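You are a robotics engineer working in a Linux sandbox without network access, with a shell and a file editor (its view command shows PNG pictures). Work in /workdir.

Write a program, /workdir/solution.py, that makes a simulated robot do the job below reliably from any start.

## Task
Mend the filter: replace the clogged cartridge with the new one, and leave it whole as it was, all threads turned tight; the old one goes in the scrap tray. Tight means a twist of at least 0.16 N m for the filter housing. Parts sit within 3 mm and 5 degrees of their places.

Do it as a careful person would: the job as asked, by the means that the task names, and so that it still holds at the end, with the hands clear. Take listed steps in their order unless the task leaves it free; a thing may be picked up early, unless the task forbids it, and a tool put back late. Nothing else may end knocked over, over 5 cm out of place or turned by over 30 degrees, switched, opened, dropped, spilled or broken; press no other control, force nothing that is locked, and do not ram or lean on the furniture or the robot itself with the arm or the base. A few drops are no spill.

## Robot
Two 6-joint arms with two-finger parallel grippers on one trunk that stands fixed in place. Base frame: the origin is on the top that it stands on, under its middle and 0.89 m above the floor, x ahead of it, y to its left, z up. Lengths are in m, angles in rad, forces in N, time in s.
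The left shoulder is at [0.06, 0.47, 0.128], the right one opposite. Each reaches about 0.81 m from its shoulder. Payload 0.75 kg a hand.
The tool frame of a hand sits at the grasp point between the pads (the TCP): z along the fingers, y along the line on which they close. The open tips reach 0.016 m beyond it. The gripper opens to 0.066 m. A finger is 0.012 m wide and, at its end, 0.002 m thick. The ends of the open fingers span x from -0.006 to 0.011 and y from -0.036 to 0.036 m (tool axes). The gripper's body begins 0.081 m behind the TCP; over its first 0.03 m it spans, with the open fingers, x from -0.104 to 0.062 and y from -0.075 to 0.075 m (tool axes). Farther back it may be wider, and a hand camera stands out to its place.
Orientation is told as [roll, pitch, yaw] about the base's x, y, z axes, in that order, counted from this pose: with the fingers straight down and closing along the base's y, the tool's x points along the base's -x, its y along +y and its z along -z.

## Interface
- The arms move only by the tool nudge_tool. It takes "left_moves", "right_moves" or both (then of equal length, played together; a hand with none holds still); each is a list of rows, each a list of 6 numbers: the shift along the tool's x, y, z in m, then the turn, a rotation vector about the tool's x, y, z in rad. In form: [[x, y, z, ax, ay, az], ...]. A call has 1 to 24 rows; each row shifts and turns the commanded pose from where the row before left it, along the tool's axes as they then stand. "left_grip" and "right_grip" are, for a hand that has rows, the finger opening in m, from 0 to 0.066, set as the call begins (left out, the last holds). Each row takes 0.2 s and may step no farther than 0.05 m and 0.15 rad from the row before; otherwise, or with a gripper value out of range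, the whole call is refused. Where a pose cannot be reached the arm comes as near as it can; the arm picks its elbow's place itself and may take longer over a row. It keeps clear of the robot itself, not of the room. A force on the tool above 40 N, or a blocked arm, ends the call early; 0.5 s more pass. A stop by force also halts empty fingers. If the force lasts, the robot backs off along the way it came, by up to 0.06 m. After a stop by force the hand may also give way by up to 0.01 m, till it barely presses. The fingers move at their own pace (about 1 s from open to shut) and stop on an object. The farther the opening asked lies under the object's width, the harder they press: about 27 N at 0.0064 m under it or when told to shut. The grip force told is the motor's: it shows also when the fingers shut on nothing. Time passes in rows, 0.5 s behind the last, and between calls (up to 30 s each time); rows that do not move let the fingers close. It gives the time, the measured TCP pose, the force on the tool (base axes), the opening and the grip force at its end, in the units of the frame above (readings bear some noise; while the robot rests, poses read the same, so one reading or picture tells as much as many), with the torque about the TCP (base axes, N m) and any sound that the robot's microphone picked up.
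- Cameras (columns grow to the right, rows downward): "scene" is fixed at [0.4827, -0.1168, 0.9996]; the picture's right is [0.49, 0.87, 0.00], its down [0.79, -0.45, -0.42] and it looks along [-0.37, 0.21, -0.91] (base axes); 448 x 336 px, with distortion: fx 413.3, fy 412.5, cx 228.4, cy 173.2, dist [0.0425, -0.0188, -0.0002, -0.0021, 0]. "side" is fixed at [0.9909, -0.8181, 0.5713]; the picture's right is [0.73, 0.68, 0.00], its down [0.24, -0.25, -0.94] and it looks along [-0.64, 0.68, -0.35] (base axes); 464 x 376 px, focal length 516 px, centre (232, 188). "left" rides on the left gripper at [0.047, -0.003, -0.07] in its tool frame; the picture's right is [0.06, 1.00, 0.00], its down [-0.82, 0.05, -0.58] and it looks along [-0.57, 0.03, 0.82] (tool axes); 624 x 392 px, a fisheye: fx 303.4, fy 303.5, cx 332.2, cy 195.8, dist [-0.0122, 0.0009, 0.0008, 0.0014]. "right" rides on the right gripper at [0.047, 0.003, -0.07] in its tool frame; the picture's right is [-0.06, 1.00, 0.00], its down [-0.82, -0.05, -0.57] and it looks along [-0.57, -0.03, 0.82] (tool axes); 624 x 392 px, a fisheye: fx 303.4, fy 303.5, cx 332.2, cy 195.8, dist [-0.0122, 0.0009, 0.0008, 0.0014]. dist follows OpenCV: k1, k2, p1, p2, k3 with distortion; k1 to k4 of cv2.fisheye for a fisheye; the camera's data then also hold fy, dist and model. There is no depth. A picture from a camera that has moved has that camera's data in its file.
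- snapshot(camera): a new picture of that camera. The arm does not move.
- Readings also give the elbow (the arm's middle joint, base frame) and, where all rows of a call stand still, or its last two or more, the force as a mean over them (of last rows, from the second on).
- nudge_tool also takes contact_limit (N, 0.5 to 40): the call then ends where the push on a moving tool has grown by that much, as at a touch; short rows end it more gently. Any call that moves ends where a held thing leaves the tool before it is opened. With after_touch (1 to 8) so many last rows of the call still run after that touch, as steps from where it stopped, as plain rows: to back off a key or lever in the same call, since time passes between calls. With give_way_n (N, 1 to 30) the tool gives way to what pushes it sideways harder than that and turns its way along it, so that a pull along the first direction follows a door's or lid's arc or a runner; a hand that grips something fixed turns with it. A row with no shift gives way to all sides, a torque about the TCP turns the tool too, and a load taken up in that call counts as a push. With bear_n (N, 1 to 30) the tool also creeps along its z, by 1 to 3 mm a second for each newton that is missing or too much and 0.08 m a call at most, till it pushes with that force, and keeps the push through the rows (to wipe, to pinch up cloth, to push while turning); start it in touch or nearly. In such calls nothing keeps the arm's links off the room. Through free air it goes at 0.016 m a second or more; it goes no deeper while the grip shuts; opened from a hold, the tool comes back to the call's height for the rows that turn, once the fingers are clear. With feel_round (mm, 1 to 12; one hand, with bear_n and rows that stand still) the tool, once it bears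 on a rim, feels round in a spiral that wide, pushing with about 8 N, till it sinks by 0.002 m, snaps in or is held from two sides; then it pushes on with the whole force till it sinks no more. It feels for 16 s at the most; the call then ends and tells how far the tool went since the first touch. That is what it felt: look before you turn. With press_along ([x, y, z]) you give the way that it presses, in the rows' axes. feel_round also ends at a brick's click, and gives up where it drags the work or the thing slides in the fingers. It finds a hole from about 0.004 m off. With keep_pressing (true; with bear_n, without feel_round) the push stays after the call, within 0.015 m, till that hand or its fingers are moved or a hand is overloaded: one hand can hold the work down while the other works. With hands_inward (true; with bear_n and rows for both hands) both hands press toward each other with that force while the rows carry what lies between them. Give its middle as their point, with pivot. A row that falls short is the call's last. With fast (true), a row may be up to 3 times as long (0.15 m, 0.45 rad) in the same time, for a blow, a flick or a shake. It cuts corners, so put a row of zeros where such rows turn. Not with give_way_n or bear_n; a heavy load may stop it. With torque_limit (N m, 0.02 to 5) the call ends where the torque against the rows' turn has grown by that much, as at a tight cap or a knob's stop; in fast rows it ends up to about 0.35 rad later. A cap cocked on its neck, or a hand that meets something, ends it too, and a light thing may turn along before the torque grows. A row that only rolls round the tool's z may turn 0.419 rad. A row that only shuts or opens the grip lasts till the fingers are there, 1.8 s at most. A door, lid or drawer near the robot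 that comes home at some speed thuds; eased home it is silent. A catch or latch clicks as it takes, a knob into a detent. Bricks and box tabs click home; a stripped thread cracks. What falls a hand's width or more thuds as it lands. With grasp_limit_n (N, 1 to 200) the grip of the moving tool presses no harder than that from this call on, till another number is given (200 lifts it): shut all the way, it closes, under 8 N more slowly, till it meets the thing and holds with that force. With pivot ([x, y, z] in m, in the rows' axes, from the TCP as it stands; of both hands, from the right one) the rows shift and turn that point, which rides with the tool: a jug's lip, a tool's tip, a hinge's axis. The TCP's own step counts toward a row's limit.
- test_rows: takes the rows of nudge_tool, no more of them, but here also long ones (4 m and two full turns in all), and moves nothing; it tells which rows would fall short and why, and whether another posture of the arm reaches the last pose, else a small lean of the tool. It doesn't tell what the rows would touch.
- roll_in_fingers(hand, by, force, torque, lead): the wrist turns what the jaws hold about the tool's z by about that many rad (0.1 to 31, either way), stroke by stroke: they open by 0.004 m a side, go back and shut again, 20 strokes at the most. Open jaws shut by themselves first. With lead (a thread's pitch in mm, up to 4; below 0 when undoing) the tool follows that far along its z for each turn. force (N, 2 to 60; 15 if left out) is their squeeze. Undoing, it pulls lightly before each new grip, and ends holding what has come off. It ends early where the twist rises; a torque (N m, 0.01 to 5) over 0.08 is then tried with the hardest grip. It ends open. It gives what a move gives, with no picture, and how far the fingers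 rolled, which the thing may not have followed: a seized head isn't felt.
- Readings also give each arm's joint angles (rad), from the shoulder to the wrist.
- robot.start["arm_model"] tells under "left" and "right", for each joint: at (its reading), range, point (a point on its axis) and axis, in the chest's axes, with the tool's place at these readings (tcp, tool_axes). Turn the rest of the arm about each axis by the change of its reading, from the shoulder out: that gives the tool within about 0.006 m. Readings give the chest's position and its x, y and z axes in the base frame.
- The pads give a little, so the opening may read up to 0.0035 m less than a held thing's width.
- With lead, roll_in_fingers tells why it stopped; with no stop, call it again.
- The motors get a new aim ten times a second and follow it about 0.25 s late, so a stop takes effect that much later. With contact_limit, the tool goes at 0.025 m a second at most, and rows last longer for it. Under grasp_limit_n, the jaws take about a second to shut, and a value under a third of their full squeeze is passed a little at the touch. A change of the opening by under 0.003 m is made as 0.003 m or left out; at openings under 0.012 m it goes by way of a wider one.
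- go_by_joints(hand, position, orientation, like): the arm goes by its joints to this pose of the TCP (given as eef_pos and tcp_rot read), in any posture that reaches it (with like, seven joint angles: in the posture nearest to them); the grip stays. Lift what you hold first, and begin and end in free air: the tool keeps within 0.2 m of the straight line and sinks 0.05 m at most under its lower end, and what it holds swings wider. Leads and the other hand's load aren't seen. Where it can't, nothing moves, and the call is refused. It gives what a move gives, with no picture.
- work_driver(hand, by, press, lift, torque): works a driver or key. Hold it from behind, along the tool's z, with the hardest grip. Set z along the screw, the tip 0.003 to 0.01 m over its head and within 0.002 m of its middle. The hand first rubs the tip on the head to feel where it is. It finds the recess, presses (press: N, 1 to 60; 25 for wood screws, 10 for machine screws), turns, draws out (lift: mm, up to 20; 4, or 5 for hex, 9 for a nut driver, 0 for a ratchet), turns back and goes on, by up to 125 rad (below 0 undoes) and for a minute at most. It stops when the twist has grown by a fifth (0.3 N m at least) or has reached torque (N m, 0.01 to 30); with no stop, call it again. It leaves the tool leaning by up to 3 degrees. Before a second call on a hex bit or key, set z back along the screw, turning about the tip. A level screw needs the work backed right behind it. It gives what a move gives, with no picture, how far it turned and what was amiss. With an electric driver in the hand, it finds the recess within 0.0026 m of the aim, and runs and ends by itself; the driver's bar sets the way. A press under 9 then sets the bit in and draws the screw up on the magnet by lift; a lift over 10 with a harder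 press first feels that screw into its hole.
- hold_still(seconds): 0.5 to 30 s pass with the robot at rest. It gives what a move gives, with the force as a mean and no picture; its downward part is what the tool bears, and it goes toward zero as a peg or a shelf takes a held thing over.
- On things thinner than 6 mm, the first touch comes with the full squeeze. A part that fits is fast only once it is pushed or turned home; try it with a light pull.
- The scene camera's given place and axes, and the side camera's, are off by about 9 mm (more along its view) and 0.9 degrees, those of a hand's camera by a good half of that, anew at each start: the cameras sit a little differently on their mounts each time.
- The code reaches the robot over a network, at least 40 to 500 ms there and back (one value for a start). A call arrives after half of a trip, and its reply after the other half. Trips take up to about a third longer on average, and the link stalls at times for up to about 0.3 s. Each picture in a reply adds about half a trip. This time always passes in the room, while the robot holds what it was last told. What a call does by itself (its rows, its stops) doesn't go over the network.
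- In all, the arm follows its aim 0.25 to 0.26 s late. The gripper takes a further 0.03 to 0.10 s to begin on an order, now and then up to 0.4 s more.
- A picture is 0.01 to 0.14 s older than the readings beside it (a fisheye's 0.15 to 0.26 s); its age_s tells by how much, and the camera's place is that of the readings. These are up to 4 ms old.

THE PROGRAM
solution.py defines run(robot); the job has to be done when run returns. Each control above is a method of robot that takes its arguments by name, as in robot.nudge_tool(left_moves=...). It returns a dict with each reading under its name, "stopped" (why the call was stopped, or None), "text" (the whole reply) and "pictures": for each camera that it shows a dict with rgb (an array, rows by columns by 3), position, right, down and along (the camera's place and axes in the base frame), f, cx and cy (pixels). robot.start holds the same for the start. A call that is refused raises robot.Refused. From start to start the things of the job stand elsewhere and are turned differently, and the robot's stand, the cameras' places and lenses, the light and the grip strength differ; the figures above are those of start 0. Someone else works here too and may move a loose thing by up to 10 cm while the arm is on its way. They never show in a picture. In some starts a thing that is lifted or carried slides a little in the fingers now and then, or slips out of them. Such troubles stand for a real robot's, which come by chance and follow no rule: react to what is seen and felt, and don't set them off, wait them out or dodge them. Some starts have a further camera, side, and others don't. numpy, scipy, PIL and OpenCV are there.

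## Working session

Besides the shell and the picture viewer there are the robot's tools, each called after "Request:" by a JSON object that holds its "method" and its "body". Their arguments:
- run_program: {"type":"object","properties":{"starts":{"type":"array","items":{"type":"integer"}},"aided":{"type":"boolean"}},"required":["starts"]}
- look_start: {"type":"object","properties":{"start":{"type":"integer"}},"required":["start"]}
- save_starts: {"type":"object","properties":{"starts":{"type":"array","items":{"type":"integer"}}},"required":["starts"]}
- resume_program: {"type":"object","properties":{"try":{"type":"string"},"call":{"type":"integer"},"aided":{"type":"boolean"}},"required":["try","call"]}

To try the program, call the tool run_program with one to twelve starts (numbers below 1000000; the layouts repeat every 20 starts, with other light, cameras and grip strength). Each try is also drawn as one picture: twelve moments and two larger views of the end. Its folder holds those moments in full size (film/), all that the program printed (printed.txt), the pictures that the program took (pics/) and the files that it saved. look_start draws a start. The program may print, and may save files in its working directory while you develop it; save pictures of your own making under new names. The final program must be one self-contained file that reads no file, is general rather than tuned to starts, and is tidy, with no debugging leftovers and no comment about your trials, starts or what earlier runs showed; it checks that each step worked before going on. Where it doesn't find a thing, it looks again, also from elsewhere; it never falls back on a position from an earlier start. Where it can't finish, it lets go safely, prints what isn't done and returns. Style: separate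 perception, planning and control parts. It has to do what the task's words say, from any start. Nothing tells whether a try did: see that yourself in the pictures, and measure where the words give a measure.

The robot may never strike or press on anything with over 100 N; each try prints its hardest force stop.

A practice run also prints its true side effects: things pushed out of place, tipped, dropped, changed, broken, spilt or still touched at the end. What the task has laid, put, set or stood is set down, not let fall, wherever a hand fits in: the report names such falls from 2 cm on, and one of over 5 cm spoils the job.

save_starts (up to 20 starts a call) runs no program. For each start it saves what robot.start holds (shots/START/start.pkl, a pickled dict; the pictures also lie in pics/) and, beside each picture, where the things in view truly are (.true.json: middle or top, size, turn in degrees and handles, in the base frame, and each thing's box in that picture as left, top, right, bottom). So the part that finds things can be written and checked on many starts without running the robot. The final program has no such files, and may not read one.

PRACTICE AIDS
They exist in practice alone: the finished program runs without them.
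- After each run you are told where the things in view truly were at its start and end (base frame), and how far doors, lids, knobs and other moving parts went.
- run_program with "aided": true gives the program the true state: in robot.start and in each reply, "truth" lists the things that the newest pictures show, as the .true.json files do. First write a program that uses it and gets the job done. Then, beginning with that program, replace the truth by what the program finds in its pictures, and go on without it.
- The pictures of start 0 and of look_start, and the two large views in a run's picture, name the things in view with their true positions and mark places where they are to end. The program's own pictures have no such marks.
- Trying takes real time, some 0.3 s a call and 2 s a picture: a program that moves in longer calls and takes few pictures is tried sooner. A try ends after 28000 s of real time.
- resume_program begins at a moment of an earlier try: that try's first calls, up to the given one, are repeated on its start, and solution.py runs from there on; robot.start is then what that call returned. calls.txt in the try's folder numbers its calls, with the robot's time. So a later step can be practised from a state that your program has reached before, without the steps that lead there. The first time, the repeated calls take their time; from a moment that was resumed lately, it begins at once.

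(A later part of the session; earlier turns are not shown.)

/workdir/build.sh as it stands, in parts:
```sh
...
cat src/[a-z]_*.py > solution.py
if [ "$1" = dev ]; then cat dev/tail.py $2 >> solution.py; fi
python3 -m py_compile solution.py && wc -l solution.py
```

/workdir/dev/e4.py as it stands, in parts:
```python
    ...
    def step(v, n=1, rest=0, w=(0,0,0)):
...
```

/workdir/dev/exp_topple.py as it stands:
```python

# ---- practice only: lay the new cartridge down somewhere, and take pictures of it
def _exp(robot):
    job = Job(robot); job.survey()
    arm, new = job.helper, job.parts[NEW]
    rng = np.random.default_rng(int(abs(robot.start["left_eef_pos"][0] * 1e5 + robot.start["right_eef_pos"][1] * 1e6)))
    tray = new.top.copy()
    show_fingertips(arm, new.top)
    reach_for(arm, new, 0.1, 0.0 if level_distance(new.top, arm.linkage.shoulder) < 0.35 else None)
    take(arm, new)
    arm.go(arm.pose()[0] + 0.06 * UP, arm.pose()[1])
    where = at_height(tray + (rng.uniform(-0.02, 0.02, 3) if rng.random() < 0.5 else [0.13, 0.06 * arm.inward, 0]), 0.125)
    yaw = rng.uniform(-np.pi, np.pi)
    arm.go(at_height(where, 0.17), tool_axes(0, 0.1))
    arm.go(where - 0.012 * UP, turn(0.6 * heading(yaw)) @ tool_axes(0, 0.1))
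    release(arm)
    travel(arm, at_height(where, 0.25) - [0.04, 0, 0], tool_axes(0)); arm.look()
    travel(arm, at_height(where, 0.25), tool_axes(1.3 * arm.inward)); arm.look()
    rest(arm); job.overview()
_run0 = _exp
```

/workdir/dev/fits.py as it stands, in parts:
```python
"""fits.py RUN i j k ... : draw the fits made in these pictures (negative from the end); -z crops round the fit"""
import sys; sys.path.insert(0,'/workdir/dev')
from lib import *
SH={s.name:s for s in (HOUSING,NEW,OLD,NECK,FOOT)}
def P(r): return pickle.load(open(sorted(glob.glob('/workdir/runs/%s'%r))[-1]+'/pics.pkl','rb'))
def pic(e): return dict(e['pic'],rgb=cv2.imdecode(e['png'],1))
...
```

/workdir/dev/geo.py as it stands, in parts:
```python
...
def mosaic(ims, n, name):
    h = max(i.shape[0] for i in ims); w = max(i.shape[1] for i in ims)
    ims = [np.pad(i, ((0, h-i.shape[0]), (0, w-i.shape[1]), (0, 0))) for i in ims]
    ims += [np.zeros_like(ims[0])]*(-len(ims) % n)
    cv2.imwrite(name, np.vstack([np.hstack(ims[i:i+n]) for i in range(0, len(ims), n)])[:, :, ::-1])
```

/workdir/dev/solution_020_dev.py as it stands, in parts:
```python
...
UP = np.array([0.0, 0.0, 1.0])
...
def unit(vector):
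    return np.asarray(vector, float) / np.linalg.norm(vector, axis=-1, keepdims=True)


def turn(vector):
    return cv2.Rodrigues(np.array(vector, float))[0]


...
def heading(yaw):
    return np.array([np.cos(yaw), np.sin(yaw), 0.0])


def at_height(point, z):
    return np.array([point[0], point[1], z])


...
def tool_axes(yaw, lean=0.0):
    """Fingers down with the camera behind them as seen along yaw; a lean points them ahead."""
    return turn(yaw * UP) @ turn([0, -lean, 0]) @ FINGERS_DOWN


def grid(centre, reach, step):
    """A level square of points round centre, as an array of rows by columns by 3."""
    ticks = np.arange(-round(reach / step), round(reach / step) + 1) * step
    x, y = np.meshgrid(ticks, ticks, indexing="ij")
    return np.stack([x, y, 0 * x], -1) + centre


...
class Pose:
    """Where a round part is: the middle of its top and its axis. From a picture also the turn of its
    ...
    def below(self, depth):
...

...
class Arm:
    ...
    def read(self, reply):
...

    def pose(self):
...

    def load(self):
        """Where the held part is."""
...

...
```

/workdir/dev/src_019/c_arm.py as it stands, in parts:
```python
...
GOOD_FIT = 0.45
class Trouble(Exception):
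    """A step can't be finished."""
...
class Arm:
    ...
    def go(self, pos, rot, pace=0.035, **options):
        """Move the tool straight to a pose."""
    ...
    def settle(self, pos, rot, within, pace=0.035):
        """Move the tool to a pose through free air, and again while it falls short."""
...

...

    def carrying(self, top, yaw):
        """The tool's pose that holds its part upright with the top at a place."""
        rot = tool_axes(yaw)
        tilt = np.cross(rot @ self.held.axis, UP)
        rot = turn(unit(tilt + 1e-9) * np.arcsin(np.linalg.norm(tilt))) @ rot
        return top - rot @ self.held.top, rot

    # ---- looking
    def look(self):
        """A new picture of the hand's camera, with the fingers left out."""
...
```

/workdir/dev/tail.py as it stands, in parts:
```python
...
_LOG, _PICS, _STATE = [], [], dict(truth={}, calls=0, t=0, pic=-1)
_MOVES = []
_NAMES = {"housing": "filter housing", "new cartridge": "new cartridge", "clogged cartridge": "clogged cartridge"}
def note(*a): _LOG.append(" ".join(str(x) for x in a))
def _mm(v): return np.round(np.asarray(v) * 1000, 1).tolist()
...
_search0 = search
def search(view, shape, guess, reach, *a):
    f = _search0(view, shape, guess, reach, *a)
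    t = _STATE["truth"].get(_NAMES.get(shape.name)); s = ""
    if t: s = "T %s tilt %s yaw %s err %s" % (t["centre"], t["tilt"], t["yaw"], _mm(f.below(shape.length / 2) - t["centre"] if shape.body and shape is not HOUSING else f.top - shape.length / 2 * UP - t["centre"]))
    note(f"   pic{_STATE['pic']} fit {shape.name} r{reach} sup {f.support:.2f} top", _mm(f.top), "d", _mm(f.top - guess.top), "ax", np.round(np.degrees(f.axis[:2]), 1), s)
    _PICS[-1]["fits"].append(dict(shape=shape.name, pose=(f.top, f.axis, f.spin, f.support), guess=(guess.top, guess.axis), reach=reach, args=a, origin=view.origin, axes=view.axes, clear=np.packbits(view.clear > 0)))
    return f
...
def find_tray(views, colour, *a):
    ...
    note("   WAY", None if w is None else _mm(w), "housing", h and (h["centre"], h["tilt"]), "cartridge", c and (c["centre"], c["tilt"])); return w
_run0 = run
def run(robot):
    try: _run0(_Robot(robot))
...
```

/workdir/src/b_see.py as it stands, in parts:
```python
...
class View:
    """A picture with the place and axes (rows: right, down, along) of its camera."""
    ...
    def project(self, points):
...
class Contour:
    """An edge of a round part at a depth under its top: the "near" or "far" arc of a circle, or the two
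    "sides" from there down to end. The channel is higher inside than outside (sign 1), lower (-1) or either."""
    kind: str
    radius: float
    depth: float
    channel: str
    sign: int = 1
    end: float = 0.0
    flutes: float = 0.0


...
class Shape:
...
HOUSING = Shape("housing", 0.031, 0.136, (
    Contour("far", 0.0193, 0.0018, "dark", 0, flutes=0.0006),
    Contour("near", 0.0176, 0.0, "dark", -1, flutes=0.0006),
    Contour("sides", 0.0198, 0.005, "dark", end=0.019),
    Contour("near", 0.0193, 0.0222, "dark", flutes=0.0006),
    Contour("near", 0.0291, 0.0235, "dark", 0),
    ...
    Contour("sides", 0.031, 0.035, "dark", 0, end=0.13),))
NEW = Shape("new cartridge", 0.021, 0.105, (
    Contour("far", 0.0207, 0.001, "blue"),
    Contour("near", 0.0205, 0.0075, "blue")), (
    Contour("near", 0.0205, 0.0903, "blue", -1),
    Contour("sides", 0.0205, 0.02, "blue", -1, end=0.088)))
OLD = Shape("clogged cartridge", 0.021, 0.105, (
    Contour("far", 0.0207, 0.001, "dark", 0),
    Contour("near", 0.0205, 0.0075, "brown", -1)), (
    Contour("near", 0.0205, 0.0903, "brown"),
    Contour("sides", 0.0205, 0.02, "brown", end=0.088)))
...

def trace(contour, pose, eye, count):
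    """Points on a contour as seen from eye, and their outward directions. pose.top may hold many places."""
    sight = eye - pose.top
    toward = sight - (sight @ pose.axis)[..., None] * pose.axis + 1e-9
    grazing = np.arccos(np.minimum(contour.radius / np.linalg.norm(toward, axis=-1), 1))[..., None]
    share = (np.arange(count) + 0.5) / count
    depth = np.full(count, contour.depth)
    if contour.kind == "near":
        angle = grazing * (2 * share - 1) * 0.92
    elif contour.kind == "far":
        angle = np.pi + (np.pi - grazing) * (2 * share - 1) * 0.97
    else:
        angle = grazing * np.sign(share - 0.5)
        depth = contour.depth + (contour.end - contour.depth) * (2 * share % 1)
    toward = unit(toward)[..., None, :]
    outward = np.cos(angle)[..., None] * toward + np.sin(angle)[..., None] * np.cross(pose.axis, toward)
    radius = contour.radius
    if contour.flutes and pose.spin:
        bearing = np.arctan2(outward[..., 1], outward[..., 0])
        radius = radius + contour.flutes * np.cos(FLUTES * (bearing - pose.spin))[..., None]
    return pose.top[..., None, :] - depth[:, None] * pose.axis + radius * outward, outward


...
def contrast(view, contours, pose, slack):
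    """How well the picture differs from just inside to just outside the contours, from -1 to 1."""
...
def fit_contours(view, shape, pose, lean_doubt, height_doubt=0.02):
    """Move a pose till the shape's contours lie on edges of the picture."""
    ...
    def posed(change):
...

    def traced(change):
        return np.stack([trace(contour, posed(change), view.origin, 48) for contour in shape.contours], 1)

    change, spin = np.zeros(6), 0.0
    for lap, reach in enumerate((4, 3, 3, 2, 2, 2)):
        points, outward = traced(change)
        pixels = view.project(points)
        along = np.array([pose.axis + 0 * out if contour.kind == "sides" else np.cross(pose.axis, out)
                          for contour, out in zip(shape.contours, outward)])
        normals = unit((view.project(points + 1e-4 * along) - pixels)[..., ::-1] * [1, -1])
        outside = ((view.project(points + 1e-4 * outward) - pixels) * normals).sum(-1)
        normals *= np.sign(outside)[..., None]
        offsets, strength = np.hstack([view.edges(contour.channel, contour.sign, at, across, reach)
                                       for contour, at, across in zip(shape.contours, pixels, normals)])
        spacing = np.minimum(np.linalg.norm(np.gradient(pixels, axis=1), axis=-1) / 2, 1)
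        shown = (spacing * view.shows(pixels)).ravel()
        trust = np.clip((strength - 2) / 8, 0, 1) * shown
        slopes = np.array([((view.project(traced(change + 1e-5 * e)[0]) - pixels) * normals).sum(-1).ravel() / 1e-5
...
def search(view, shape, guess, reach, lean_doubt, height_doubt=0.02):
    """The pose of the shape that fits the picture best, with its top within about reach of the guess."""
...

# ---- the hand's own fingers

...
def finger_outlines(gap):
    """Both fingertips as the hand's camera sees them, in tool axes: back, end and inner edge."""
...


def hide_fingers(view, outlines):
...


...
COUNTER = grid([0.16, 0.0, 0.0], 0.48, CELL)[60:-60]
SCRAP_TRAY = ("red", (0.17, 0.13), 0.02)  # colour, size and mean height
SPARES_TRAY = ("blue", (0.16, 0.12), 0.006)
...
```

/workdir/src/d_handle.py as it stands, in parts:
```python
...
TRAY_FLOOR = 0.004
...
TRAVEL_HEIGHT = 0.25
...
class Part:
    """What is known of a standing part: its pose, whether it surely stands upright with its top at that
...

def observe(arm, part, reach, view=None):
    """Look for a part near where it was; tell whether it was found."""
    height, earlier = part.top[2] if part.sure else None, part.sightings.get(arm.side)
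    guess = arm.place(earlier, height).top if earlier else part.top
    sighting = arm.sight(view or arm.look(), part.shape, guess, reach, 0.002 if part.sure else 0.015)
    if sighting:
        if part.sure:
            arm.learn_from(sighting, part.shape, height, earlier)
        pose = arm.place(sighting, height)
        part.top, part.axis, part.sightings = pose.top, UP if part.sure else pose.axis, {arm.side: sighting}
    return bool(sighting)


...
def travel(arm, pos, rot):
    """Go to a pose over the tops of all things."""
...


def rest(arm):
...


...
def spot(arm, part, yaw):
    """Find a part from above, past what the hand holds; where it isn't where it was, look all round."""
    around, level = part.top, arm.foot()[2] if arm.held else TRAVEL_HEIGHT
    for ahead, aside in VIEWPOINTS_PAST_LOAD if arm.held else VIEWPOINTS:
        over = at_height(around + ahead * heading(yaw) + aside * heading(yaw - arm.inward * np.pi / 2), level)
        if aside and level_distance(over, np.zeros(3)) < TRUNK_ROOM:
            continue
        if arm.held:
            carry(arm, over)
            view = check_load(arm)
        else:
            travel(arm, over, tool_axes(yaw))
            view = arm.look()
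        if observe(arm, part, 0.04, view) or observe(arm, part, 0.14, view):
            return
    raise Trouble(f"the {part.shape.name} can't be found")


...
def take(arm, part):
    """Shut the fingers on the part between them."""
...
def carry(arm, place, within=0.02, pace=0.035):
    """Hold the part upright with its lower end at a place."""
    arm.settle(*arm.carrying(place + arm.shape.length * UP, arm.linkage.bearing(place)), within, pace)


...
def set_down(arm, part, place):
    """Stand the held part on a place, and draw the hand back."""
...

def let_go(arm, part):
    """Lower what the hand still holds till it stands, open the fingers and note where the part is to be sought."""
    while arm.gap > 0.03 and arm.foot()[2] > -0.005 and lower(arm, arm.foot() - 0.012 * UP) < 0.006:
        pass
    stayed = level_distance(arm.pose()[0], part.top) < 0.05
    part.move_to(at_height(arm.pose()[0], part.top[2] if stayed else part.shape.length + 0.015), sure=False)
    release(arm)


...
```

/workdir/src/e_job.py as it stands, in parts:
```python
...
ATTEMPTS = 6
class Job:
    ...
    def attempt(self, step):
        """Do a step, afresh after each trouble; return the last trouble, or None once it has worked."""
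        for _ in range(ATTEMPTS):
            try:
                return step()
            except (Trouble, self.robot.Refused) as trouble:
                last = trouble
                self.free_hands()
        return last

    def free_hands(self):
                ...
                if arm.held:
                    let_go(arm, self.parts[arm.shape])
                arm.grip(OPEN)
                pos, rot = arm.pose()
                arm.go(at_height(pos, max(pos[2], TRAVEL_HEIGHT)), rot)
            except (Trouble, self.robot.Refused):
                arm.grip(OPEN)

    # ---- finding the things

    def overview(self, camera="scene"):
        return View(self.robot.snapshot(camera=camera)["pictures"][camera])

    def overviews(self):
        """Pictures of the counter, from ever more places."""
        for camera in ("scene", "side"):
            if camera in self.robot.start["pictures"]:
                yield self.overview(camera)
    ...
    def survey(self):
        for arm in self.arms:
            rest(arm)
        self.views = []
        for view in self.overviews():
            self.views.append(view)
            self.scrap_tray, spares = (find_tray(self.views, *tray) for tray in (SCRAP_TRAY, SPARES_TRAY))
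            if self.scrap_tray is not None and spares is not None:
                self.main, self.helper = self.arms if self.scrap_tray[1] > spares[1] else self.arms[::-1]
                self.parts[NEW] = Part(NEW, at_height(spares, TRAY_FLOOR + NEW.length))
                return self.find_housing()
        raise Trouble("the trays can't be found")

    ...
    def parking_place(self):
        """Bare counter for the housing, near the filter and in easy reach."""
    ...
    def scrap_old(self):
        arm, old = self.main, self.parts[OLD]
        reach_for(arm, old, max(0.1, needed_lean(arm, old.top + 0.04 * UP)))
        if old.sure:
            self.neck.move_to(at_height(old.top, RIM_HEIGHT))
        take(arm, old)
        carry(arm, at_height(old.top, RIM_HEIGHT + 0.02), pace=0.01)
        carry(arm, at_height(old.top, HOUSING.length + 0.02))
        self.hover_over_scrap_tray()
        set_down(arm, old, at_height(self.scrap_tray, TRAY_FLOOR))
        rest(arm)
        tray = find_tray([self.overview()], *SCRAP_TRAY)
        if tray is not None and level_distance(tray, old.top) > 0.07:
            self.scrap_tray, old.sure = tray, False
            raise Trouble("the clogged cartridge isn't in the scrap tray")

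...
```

View /workdir/v/m.png

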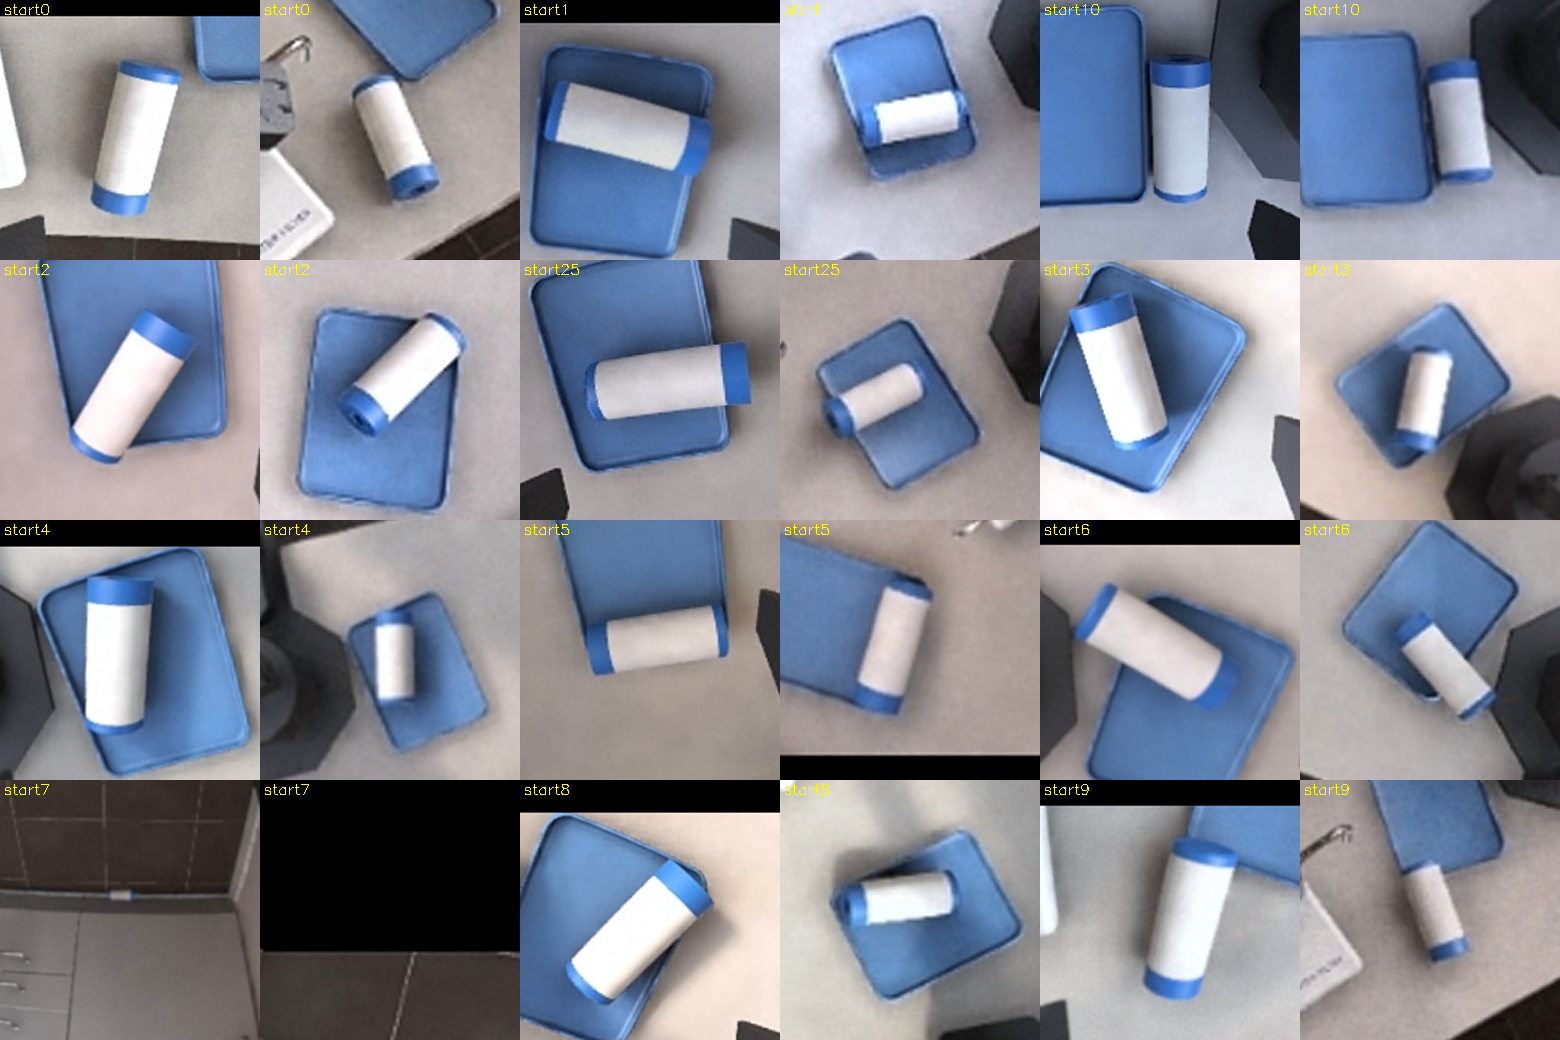

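```bash
cd /workdir; cp -r src dev/src_022; python3 - <<'E'
s=open('src/b_see.py').read()
s=s.replace('''    """An edge of a round part at a depth under its top: the "near" or "far" arc of a circle, or the two
    "sides" from there down to end. The channel is higher inside than outside (sign 1), lower (-1) or either."""''',
'''    """An edge of a round part at a depth under its top: the "near" or "far" arc of a circle, or the two
    "sides" from there down to end. The channel is higher inside than outside (sign 1), lower (-1) or either.
    A "band" is a near arc seen from the side; its inside is toward the top."""''')
s=s.replace('''

def trace(contour, pose, eye, count):''','''LYING = {
    HOUSING: replace(HOUSING, head=(
        Contour("band", 0.0193, 0.001, "dark", -1),
        Contour("sides", 0.0198, 0.003, "dark", end=0.019),
        Contour("band", 0.0193, 0.0222, "dark")), body=(
        Contour("band", 0.031, 0.136, "dark", 0),
        Contour("sides", 0.031, 0.03, "dark", 0, end=0.13))),
    NEW: replace(NEW, head=(
        Contour("band", 0.0205, 0.0075, "blue"),
        Contour("band", 0.0205, 0.0903, "blue", -1),
        Contour("sides", 0.0205, 0.012, "dark", 0, end=0.086)), body=(
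        Contour("band", 0.0205, 0.0005, "dark", 0),
        Contour("band", 0.0205, 0.1045, "dark", 0),
        Contour("sides", 0.021, 0.093, "blue", end=0.103))),
    OLD: replace(OLD, head=(
        Contour("band", 0.0205, 0.0075, "brown", -1),
        Contour("band", 0.0205, 0.0903, "brown"),
        Contour("sides", 0.0205, 0.012, "brown", end=0.086)), body=(
        Contour("band", 0.0205, 0.0005, "dark", 0),
        Contour("band", 0.0205, 0.1045, "dark", 0),
        Contour("sides", 0.021, 0.093, "dark", 0, end=0.103)))}


def trace(contour, pose, eye, count):''')
s=s.replace('''    if contour.kind == "near":
        angle = grazing''','''    if contour.kind in ("near", "band"):
        angle = grazing''')
s=s.replace('''    return pose.top[..., None, :] - depth[:, None] * pose.axis + radius * outward, outward
''','''    points = pose.top[..., None, :] - depth[:, None] * pose.axis + radius * outward
    return points, np.broadcast_to(-pose.axis, points.shape) if contour.kind == "band" else outward
''')
s=s.replace('''        along = np.array([pose.axis + 0 * out if contour.kind == "sides" else np.cross(pose.axis, out)
                          for contour, out in zip(shape.contours, outward)])
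''','''        axis, top = posed(change).axis, posed(change).top
        along = np.array([axis + 0 * at if contour.kind == "sides" else unit(np.cross(axis, at - top))
                          for contour, at in zip(shape.contours, points)])
''')
s=s.replace('''# ---- the hand's own fingers''','''def search_lying(view, shape, middles):
    """The pose that fits best for a part that lies on its side, with its middle over one of some places."""
    shape, guesses = LYING[shape], []
    for yaw in np.arange(0, 2 * np.pi, 0.2):
        tops = middles.reshape(-1, 3) * [1, 1, 0] + (shape.radius + 0.003) * UP + shape.length / 2 * heading(yaw)
        scores = contrast(view, shape.head, Pose(tops, heading(yaw)), 0.004)
        guesses.append(Pose(tops[np.argmax(scores)], heading(yaw), support=scores.max()))
    guesses.sort(key=lambda guess: -guess.support)
    return max((search(view, shape, guess, 0.004, 0.08, 0.01) for guess in guesses[:6]), key=lambda fit: fit.support)


# ---- the hand's own fingers''')
open('src/b_see.py','w').write(s)
E
cat > dev/lyfit.py <<'E'
import sys; sys.path.insert(0,'/workdir/dev')
from fits import *
ims=[]; shape={'new':NEW,'old':OLD,'housing':HOUSING}[sys.argv[2]]; name={'new':'new cartridge','old':'clogged cartridge','housing':'filter housing'}[sys.argv[2]]
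for r in sorted(glob.glob('/workdir/runs/'+sys.argv[1])):
    ps=pickle.load(open(r+'/pics.pkl','rb'))
    for k in map(int,sys.argv[3:]):
        e=ps[k]; t=e['truth'].get(name)
        if not t or t['centre'][2]<0: continue
        p=pic(e); t0=time.time()
        if e['cam'] in('scene','side'): v=View(p); f=search_lying(v,shape,COUNTER[::2,::2])
        else:
            pos,rot=e['tool']; v=View(p,pos+rot@e['mount'][0],e['mount'][1]@rot.T); hide_fingers(v,pos+finger_outlines(e['gap'])@rot.T)
            f=search_lying(v,shape,grid(np.array(t['centre'])+[0.012,-0.009,0],0.04,0.004))
        mid=f.below(shape.length/2); fl=fit_contours(v,LYING[shape],Pose(f.below(0.0978),-f.axis),0.08,0.01)
        print(r.split('_')[-1],e['cam'],'sup %.2f flipped %.2f'%(f.support,fl.support),'err',np.round((mid-t['centre'])*1000),'yaw %.0f tilt %.0f'%(np.degrees(np.arctan2(f.axis[1],f.axis[0])),np.degrees(np.arccos(f.axis[2]))),t['yaw'],t['tilt'],'%.1fs'%(time.time()-t0))
        c=v.project(np.array(t['centre'])); h=(90 if e['cam']!='scene' else 45); k=130/h
        im=cv2.warpAffine(p['rgb'],np.array([[k,0,130-c[0]*k],[0,k,130-c[1]*k]]),(260,260),flags=cv2.INTER_CUBIC)
        for ct in LYING[shape].contours:
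            for q in (v.project(trace(ct,f,v.origin,16)[0])-c)*k+130: cv2.circle(im,tuple(np.int32(np.clip(q,-999,999)).tolist()),1,(0,255,0),-1)
        cv2.circle(im,tuple(np.int32(np.clip((v.project(f.top)-c)*k+130,-999,999)).tolist()),4,(255,0,0),-1)
        cv2.putText(im,r.split('_')[-1],(3,14),0,.5,(255,255,0),1); ims.append(im)
mosaic(ims,6,'/workdir/v/m.png')
E
python3 dev/lyfit.py '023_*' new -3 -2 -1
```

```text
start0 left sup 0.69 flipped 0.67 err [-5.  0. -4.] yaw 168 tilt 92 79.0 90 3.0s
start0 left sup 0.71 flipped 0.66 err [-8. -0. -7.] yaw 169 tilt 89 79.0 90 2.9s
start0 scene sup 0.63 flipped 0.60 err [  7.   3. -10.] yaw 170 tilt 94 79.0 90 12.9s
start1 right sup 0.71 flipped 0.69 err [-1. -4. -2.] yaw -108 tilt 86 -14.0 90 2.7s
start1 right sup 0.72 flipped 0.69 err [-1.  3. -0.] yaw -106 tilt 85 -14.0 90 3.8s
start1 scene sup 0.53 flipped 0.50 err [ 14.  -8. -14.] yaw -104 tilt 92 -14.0 90 12.4s
start10 left sup 0.82 flipped 0.66 err [ 4.  6. -4.] yaw 7 tilt 92 -82.0 90 1.9s
start10 left sup 0.72 flipped 0.65 err [ 1.  7. -8.] yaw 7 tilt 90 -82.0 90 3.9s
start10 scene sup 0.62 flipped 0.58 err [ -2.  31. -10.] yaw -175 tilt 95 -82.0 90 12.5s
start2 right sup 0.73 flipped 0.65 err [-2.  2. -5.] yaw -33 tilt 92 -124.0 90 5.4s
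start2 right sup 0.74 flipped 0.70 err [ 0.  2. -5.] yaw -34 tilt 88 -124.0 90 2.9s
start2 scene sup 0.71 flipped 0.66 err [14. -6.  1.] yaw -33 tilt 90 -124.0 90 6.0s
start25 right sup 0.78 flipped 0.64 err [-6. -1. -6.] yaw -85 tilt 95 2.0 94 5.3s
start25 right sup 0.78 flipped 0.74 err [-7. -2. -5.] yaw -85 tilt 95 2.0 94 2.3s
start25 scene sup 0.39 flipped 0.29 err [ 12.  31. -17.] yaw -87 tilt 93 2.0 94 11.8s
start3 right sup 0.81 flipped 0.64 err [11. -2. -1.] yaw 12 tilt 94 -78.0 90 5.1s
start3 right sup 0.80 flipped 0.66 err [12. -5. -5.] yaw 13 tilt 93 -78.0 90 2.2s
start3 scene sup 0.58 flipped 0.47 err [-11.   4.   4.] yaw 13 tilt 90 -78.0 90 12.4s
start4 right sup 0.77 flipped 0.65 err [-1.  1. -3.] yaw -9 tilt 93 78.0 90 2.4s
start4 right sup 0.68 flipped 0.60 err [ 1.  3. -7.] yaw -10 tilt 90 78.0 90 6.1s
start4 scene sup 0.41 flipped 0.37 err [ 7.  3. -1.] yaw -11 tilt 90 78.0 90 11.7s
start5 right sup 0.79 flipped 0.67 err [ -4.   6. -10.] yaw 98 tilt 90 -175.0 90 2.1s
start5 right sup 0.74 flipped 0.67 err [ -6.   8. -10.] yaw 98 tilt 89 -175.0 90 2.6s
start5 scene sup 0.53 flipped 0.41 err [-16.  -2. -19.] yaw 98 tilt 87 -175.0 90 11.7s
start6 right sup 0.67 flipped 0.63 err [-1. -3. -1.] yaw -126 tilt 80 -41.0 83 3.3s
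start6 right sup 0.71 flipped 0.71 err [ 2. -0. -5.] yaw -125 tilt 83 -41.0 83 3.8s
start6 scene sup 0.57 flipped 0.57 err [ -7. -26. -28.] yaw 60 tilt 84 -41.0 83 11.8s
start8 right sup 0.83 flipped 0.64 err [-3.  6. -5.] yaw -47 tilt 91 -138.0 90 6.4s
start8 right sup 0.75 flipped 0.64 err [-4.  7. -1.] yaw -47 tilt 92 -138.0 90 6.9s
start8 scene sup 0.63 flipped 0.52 err [  7.  13. -14.] yaw -47 tilt 92 -138.0 90 11.1s
start9 left sup 0.68 flipped 0.66 err [-0. -1. -3.] yaw 168 tilt 84 80.0 82 2.7s
start9 left sup 0.71 flipped 0.65 err [-5. -1. -7.] yaw 169 tilt 82 80.0 82 7.9s
start9 scene sup 0.50 flipped 0.49 err [ -4.  10. -21.] yaw -13 tilt 87 80.0 82 13.4s
```

View /workdir/v/m.png

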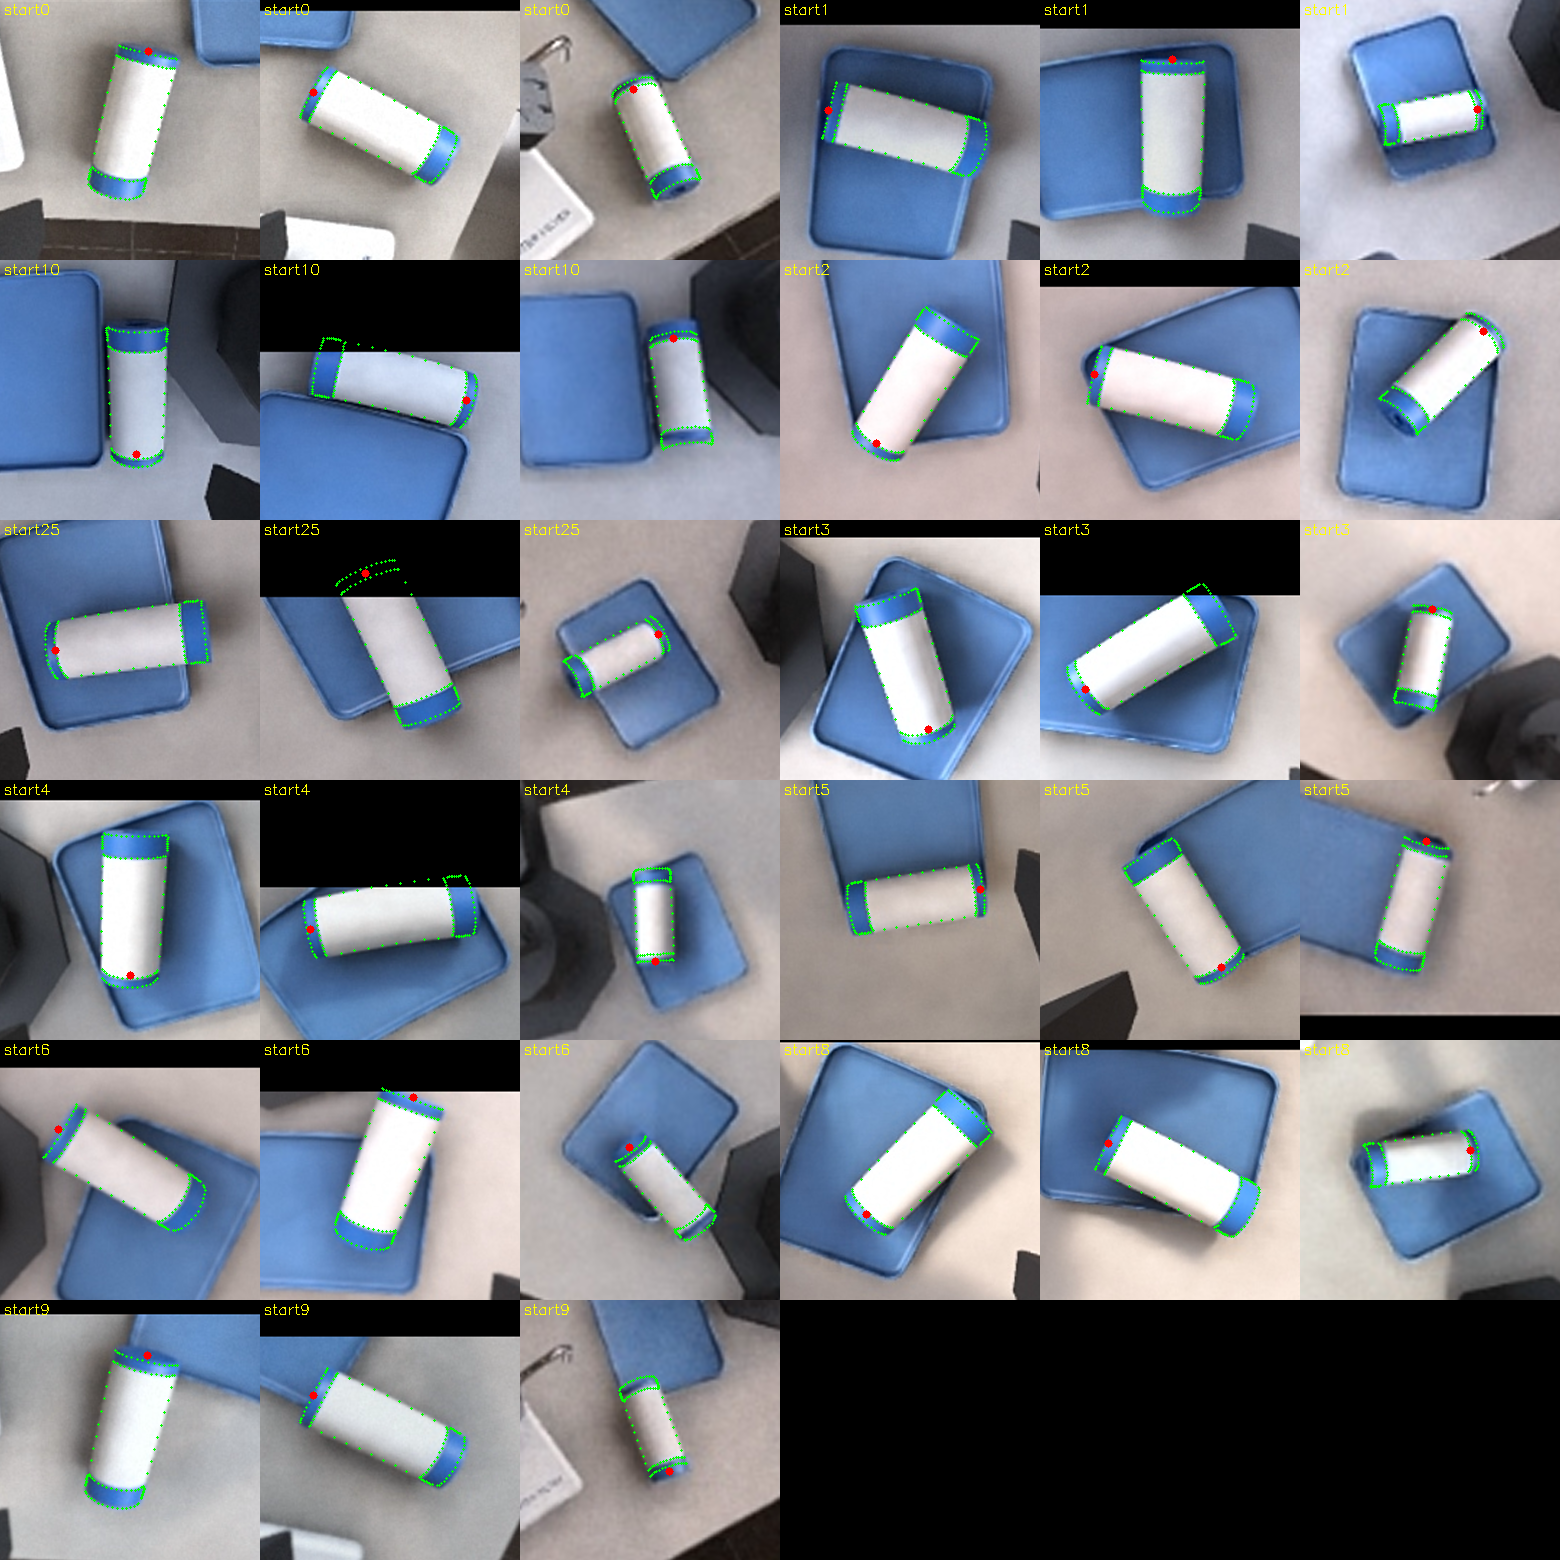

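```bash
cd /workdir; python3 - <<'E'
s=open('src/b_see.py').read()
s=s.replace('''        Contour("band", 0.0205, 0.0005, "dark", 0),
        Contour("band", 0.0205, 0.1045, "dark", 0),
        Contour("sides", 0.021, 0.093, "blue", end=0.103))),
''','''        Contour("band", 0.0205, 0.0005, "dark", 0),
        Contour("band", 0.0205, 0.0005, "blue", -1),
        Contour("band", 0.0205, 0.1045, "dark", 0),
        Contour("band", 0.0205, 0.1045, "blue"))),
''').replace('''        Contour("band", 0.0205, 0.1045, "dark", 0),
        Contour("sides", 0.021, 0.093, "dark", 0, end=0.103)))}''','''        Contour("band", 0.0205, 0.1045, "dark", 0)))}''').replace('Contour("sides", 0.0205, 0.012,','Contour("sides", 0.0202, 0.012,')
open('src/b_see.py','w').write(s)

s=open('src/c_arm.py').read()
s=s.replace('''    def carrying(self, top, yaw):
        """The tool's pose that holds its part upright with the top at a place."""
        rot = tool_axes(yaw)
        tilt = np.cross(rot @ self.held.axis, UP)
        rot = turn(unit(tilt + 1e-9) * np.arcsin(np.linalg.norm(tilt))) @ rot
        return top - rot @ self.held.top, rot
''','''    def carrying(self, foot):
        """The tool's pose that holds its part upright with the lower end at a place. The hand faces away from
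        the shoulder; with a part held crosswise it needs more room, and faces ahead."""
        rot = tool_axes(self.linkage.bearing(foot) if self.held.axis[2] < -0.75 else 0.0)
        tilt = np.cross(rot @ self.held.axis, UP)
        rot = turn(unit(tilt + 1e-9) * np.arccos(np.clip(rot[2] @ self.held.axis, -1, 1))) @ rot
        return foot - rot @ self.held.below(self.shape.length), rot
''')
open('src/c_arm.py','w').write(s)

s=open('src/d_handle.py').read()
s=s.replace("arm.carrying(place + arm.shape.length * UP, arm.linkage.bearing(place))","arm.carrying(place)")
s=s.replace('''    raise Trouble(f"the {part.shape.name} can't be found")
''','''    raise Lost(part)
''')
s=s.replace('''def observe(arm, part, reach, view=None):''','''class Lost(Trouble):
    """A part isn't seen standing anywhere near."""

    def __init__(self, part):
        super().__init__(f"the {part.shape.name} can't be found")
        self.part = part


def observe(arm, part, reach, view=None):''')
s=s.replace('''def let_go(arm, part):''','''def stand_up(arm, part, lying, place):
    """Take a part that lies at about a pose by its top end, and stand it on a place."""
    for height in (TRAVEL_HEIGHT, 0.13):
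        middle = lying.below(part.shape.length / 2)
        bearing = arm.linkage.bearing(middle)
        travel(arm, at_height(middle - 0.2 * height * heading(bearing), height), tool_axes(bearing))
        lying = search_lying(arm.look(), part.shape, grid(middle, 0.04, 0.004))
        if lying.support < GOOD_FIT:
            raise Lost(part)
    aside = np.arctan2(lying.axis @ heading(bearing + np.pi / 2), lying.axis @ heading(bearing))
    rot = tool_axes(bearing + np.clip(aside, -2.8, 2.8), -0.45)
    grasp = lying.below(0.013) - 0.004 * rot[:, 2]
    arm.go(at_height(grasp, 0.13), rot)
    arm.settle(grasp, rot, 0.003, 0.02)
    part.top, part.axis = lying.top, lying.axis
    take(arm, part)
    arm.go(at_height(grasp, TRAVEL_HEIGHT), rot, 0.02)
    arm.go(at_height(grasp, TRAVEL_HEIGHT), tool_axes(bearing))
    arm.go(at_height(place, TRAVEL_HEIGHT), tool_axes(0))
    carry(arm, place + 0.08 * UP)
    set_down(arm, part, place)


def let_go(arm, part):''')
open('src/d_handle.py','w').write(s)

s=open('src/e_job.py').read()
s=s.replace('''        for _ in range(ATTEMPTS):
            try:
                return step()
            except (Trouble, self.robot.Refused) as trouble:
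                last = trouble
                self.free_hands()
        return last
''','''        last = None
        for _ in range(ATTEMPTS):
            try:
                if isinstance(last, Lost) and last.part.shape in LYING:
                    self.pick_up_fallen(last.part)
                return step()
            except (Trouble, self.robot.Refused) as trouble:
                last = trouble
                self.free_hands()
        return last
''')
s=s.replace('''    # ---- finding the things
''','''    def pick_up_fallen(self, part):
        """Search the counter for a part that has fallen over; if it is there, stand it up again."""
        for arm in self.arms:
            rest(arm)
        for view in self.overviews():
            lying = search_lying(view, part.shape, COUNTER[::2, ::2])
            if lying.support > GOOD_FIT:
                tray = {NEW: self.spares_tray, OLD: self.scrap_tray}.get(part.shape)
                place = self.parking_place() if tray is None else at_height(tray, TRAY_FLOOR)
                return stand_up(self.helper if part.shape is NEW else self.main, part, lying, place)

    # ---- finding the things
''')
s=s.replace('''            self.scrap_tray, spares = (find_tray(self.views, *tray) for tray in (SCRAP_TRAY, SPARES_TRAY))
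            if self.scrap_tray is not None and spares is not None:
                self.main, self.helper = self.arms if self.scrap_tray[1] > spares[1] else self.arms[::-1]
                self.parts[NEW] = Part(NEW, at_height(spares, TRAY_FLOOR + NEW.length))
''','''            self.scrap_tray, self.spares_tray = (find_tray(self.views, *tray) for tray in (SCRAP_TRAY, SPARES_TRAY))
            if self.scrap_tray is not None and self.spares_tray is not None:
                self.main, self.helper = self.arms if self.scrap_tray[1] > self.spares_tray[1] else self.arms[::-1]
                self.parts[NEW] = Part(NEW, at_height(self.spares_tray, TRAY_FLOOR + NEW.length))
''')
s=s.replace('''        if old.sure:
            self.neck.move_to''','''        if old.sure and old.top[2] > TRAY_FLOOR + OLD.length + 0.01:
            self.neck.move_to''')
open('src/e_job.py','w').write(s)

s=open('dev/exp_topple.py').read()
s=s.replace("rest(arm); job.overview()","rest(arm); note('===== pick up'); job.pick_up_fallen(new); rest(arm); job.overview()").replace("    travel(arm, at_height(where, 0.25) - [0.04, 0, 0], tool_axes(0)); arm.look()\n    travel(arm, at_height(where, 0.25), tool_axes(1.3 * arm.inward)); arm.look()\n","")
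open('dev/exp_topple.py','w').write(s)
s=open('dev/tail.py').read()
s=s.replace('''def search(view, shape, guess, reach, *a):
    f = _search0(view, shape, guess, reach, *a)
''','''def search(view, shape, guess, reach, *a):
    f = _search0(view, shape, guess, reach, *a)
    if shape in LYING.values(): return f
''').replace('_run0 = run\n','''_sl0 = search_lying
def search_lying(view, shape, middles):
    f = _sl0(view, shape, middles); t = _STATE["truth"].get(_NAMES.get(shape.name))
    fl = fit_contours(view, LYING[shape], Pose(f.below(0.0978), -f.axis), 0.08, 0.01)
    note(f"   pic{_STATE['pic']} lying {shape.name} sup {f.support:.2f} flipped {fl.support:.2f} top", _mm(f.top), "axis", f.axis.round(2), t and (t["centre"], t["tilt"], "err", _mm(f.below(shape.length / 2) - t["centre"])))
    _PICS[-1]["fits"].append(dict(shape="lying " + shape.name, pose=(f.top, f.axis, f.spin, f.support), origin=view.origin, axes=view.axes, clear=np.packbits(view.clear > 0)))
    return f
_run0 = run
''')
open('dev/tail.py','w').write(s)
s=open('dev/fits.py').read()
s=s.replace("def P(r)","SH.update({'lying '+s.name:s for s in LYING.values()})\ndef P(r)")
open('dev/fits.py','w').write(s)
E
python3 dev/lyfit.py '023_*' new -3 -2 | cut -c1-70; ./build.sh dev dev/exp_topple.py
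```

```text
start0 left sup 0.63 flipped 0.51 err [-8.  1.  2.] yaw 169 tilt 92 79
start0 left sup 0.65 flipped 0.53 err [-7.  1.  1.] yaw 169 tilt 89 79
start1 right sup 0.67 flipped 0.48 err [-1. -2.  3.] yaw -107 tilt 90 
start1 right sup 0.64 flipped 0.45 err [-0.  2.  6.] yaw -107 tilt 92 
start10 left sup 0.81 flipped 0.50 err [ 1.  5. -0.] yaw 7 tilt 90 -82
start10 left sup 0.73 flipped 0.50 err [-1.  7.  2.] yaw 7 tilt 93 -82
start2 right sup 0.67 flipped 0.50 err [-4.  2. -1.] yaw -33 tilt 93 -
start2 right sup 0.64 flipped 0.56 err [-1.  2.  1.] yaw -34 tilt 90 -
start25 right sup 0.73 flipped 0.52 err [-7.  0. -1.] yaw -86 tilt 93 
start25 right sup 0.68 flipped 0.62 err [-7. -0. -1.] yaw -85 tilt 95 
start3 right sup 0.65 flipped 0.51 err [ 9. -2.  4.] yaw 12 tilt 94 -7
start3 right sup 0.69 flipped 0.47 err [11. -5.  2.] yaw 12 tilt 93 -7
start4 right sup 0.71 flipped 0.51 err [-4.  2.  4.] yaw -10 tilt 90 7
start4 right sup 0.64 flipped 0.44 err [0. 3. 0.] yaw -10 tilt 90 78.0
start5 right sup 0.66 flipped 0.55 err [-5.  6. -9.] yaw 99 tilt 88 -1
start5 right sup 0.75 flipped 0.52 err [-9.  5. -3.] yaw 98 tilt 88 -1
start6 right sup 0.56 flipped 0.39 err [-1. -2.  1.] yaw -124 tilt 89 
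start6 right sup 0.58 flipped 0.54 err [-3. -8.  3.] yaw 55 tilt 102 -
start8 right sup 0.72 flipped 0.51 err [-5.  6.  0.] yaw -47 tilt 90 -
start8 right sup 0.73 flipped 0.51 err [-3.  5.  2.] yaw -47 tilt 89 -
start9 left sup 0.67 flipped 0.56 err [-2. -1.  1.] yaw 168 tilt 81 80
start9 left sup 0.63 flipped 0.48 err [-4.  0. -0.] yaw 168 tilt 82 80
1393 solution.py
```

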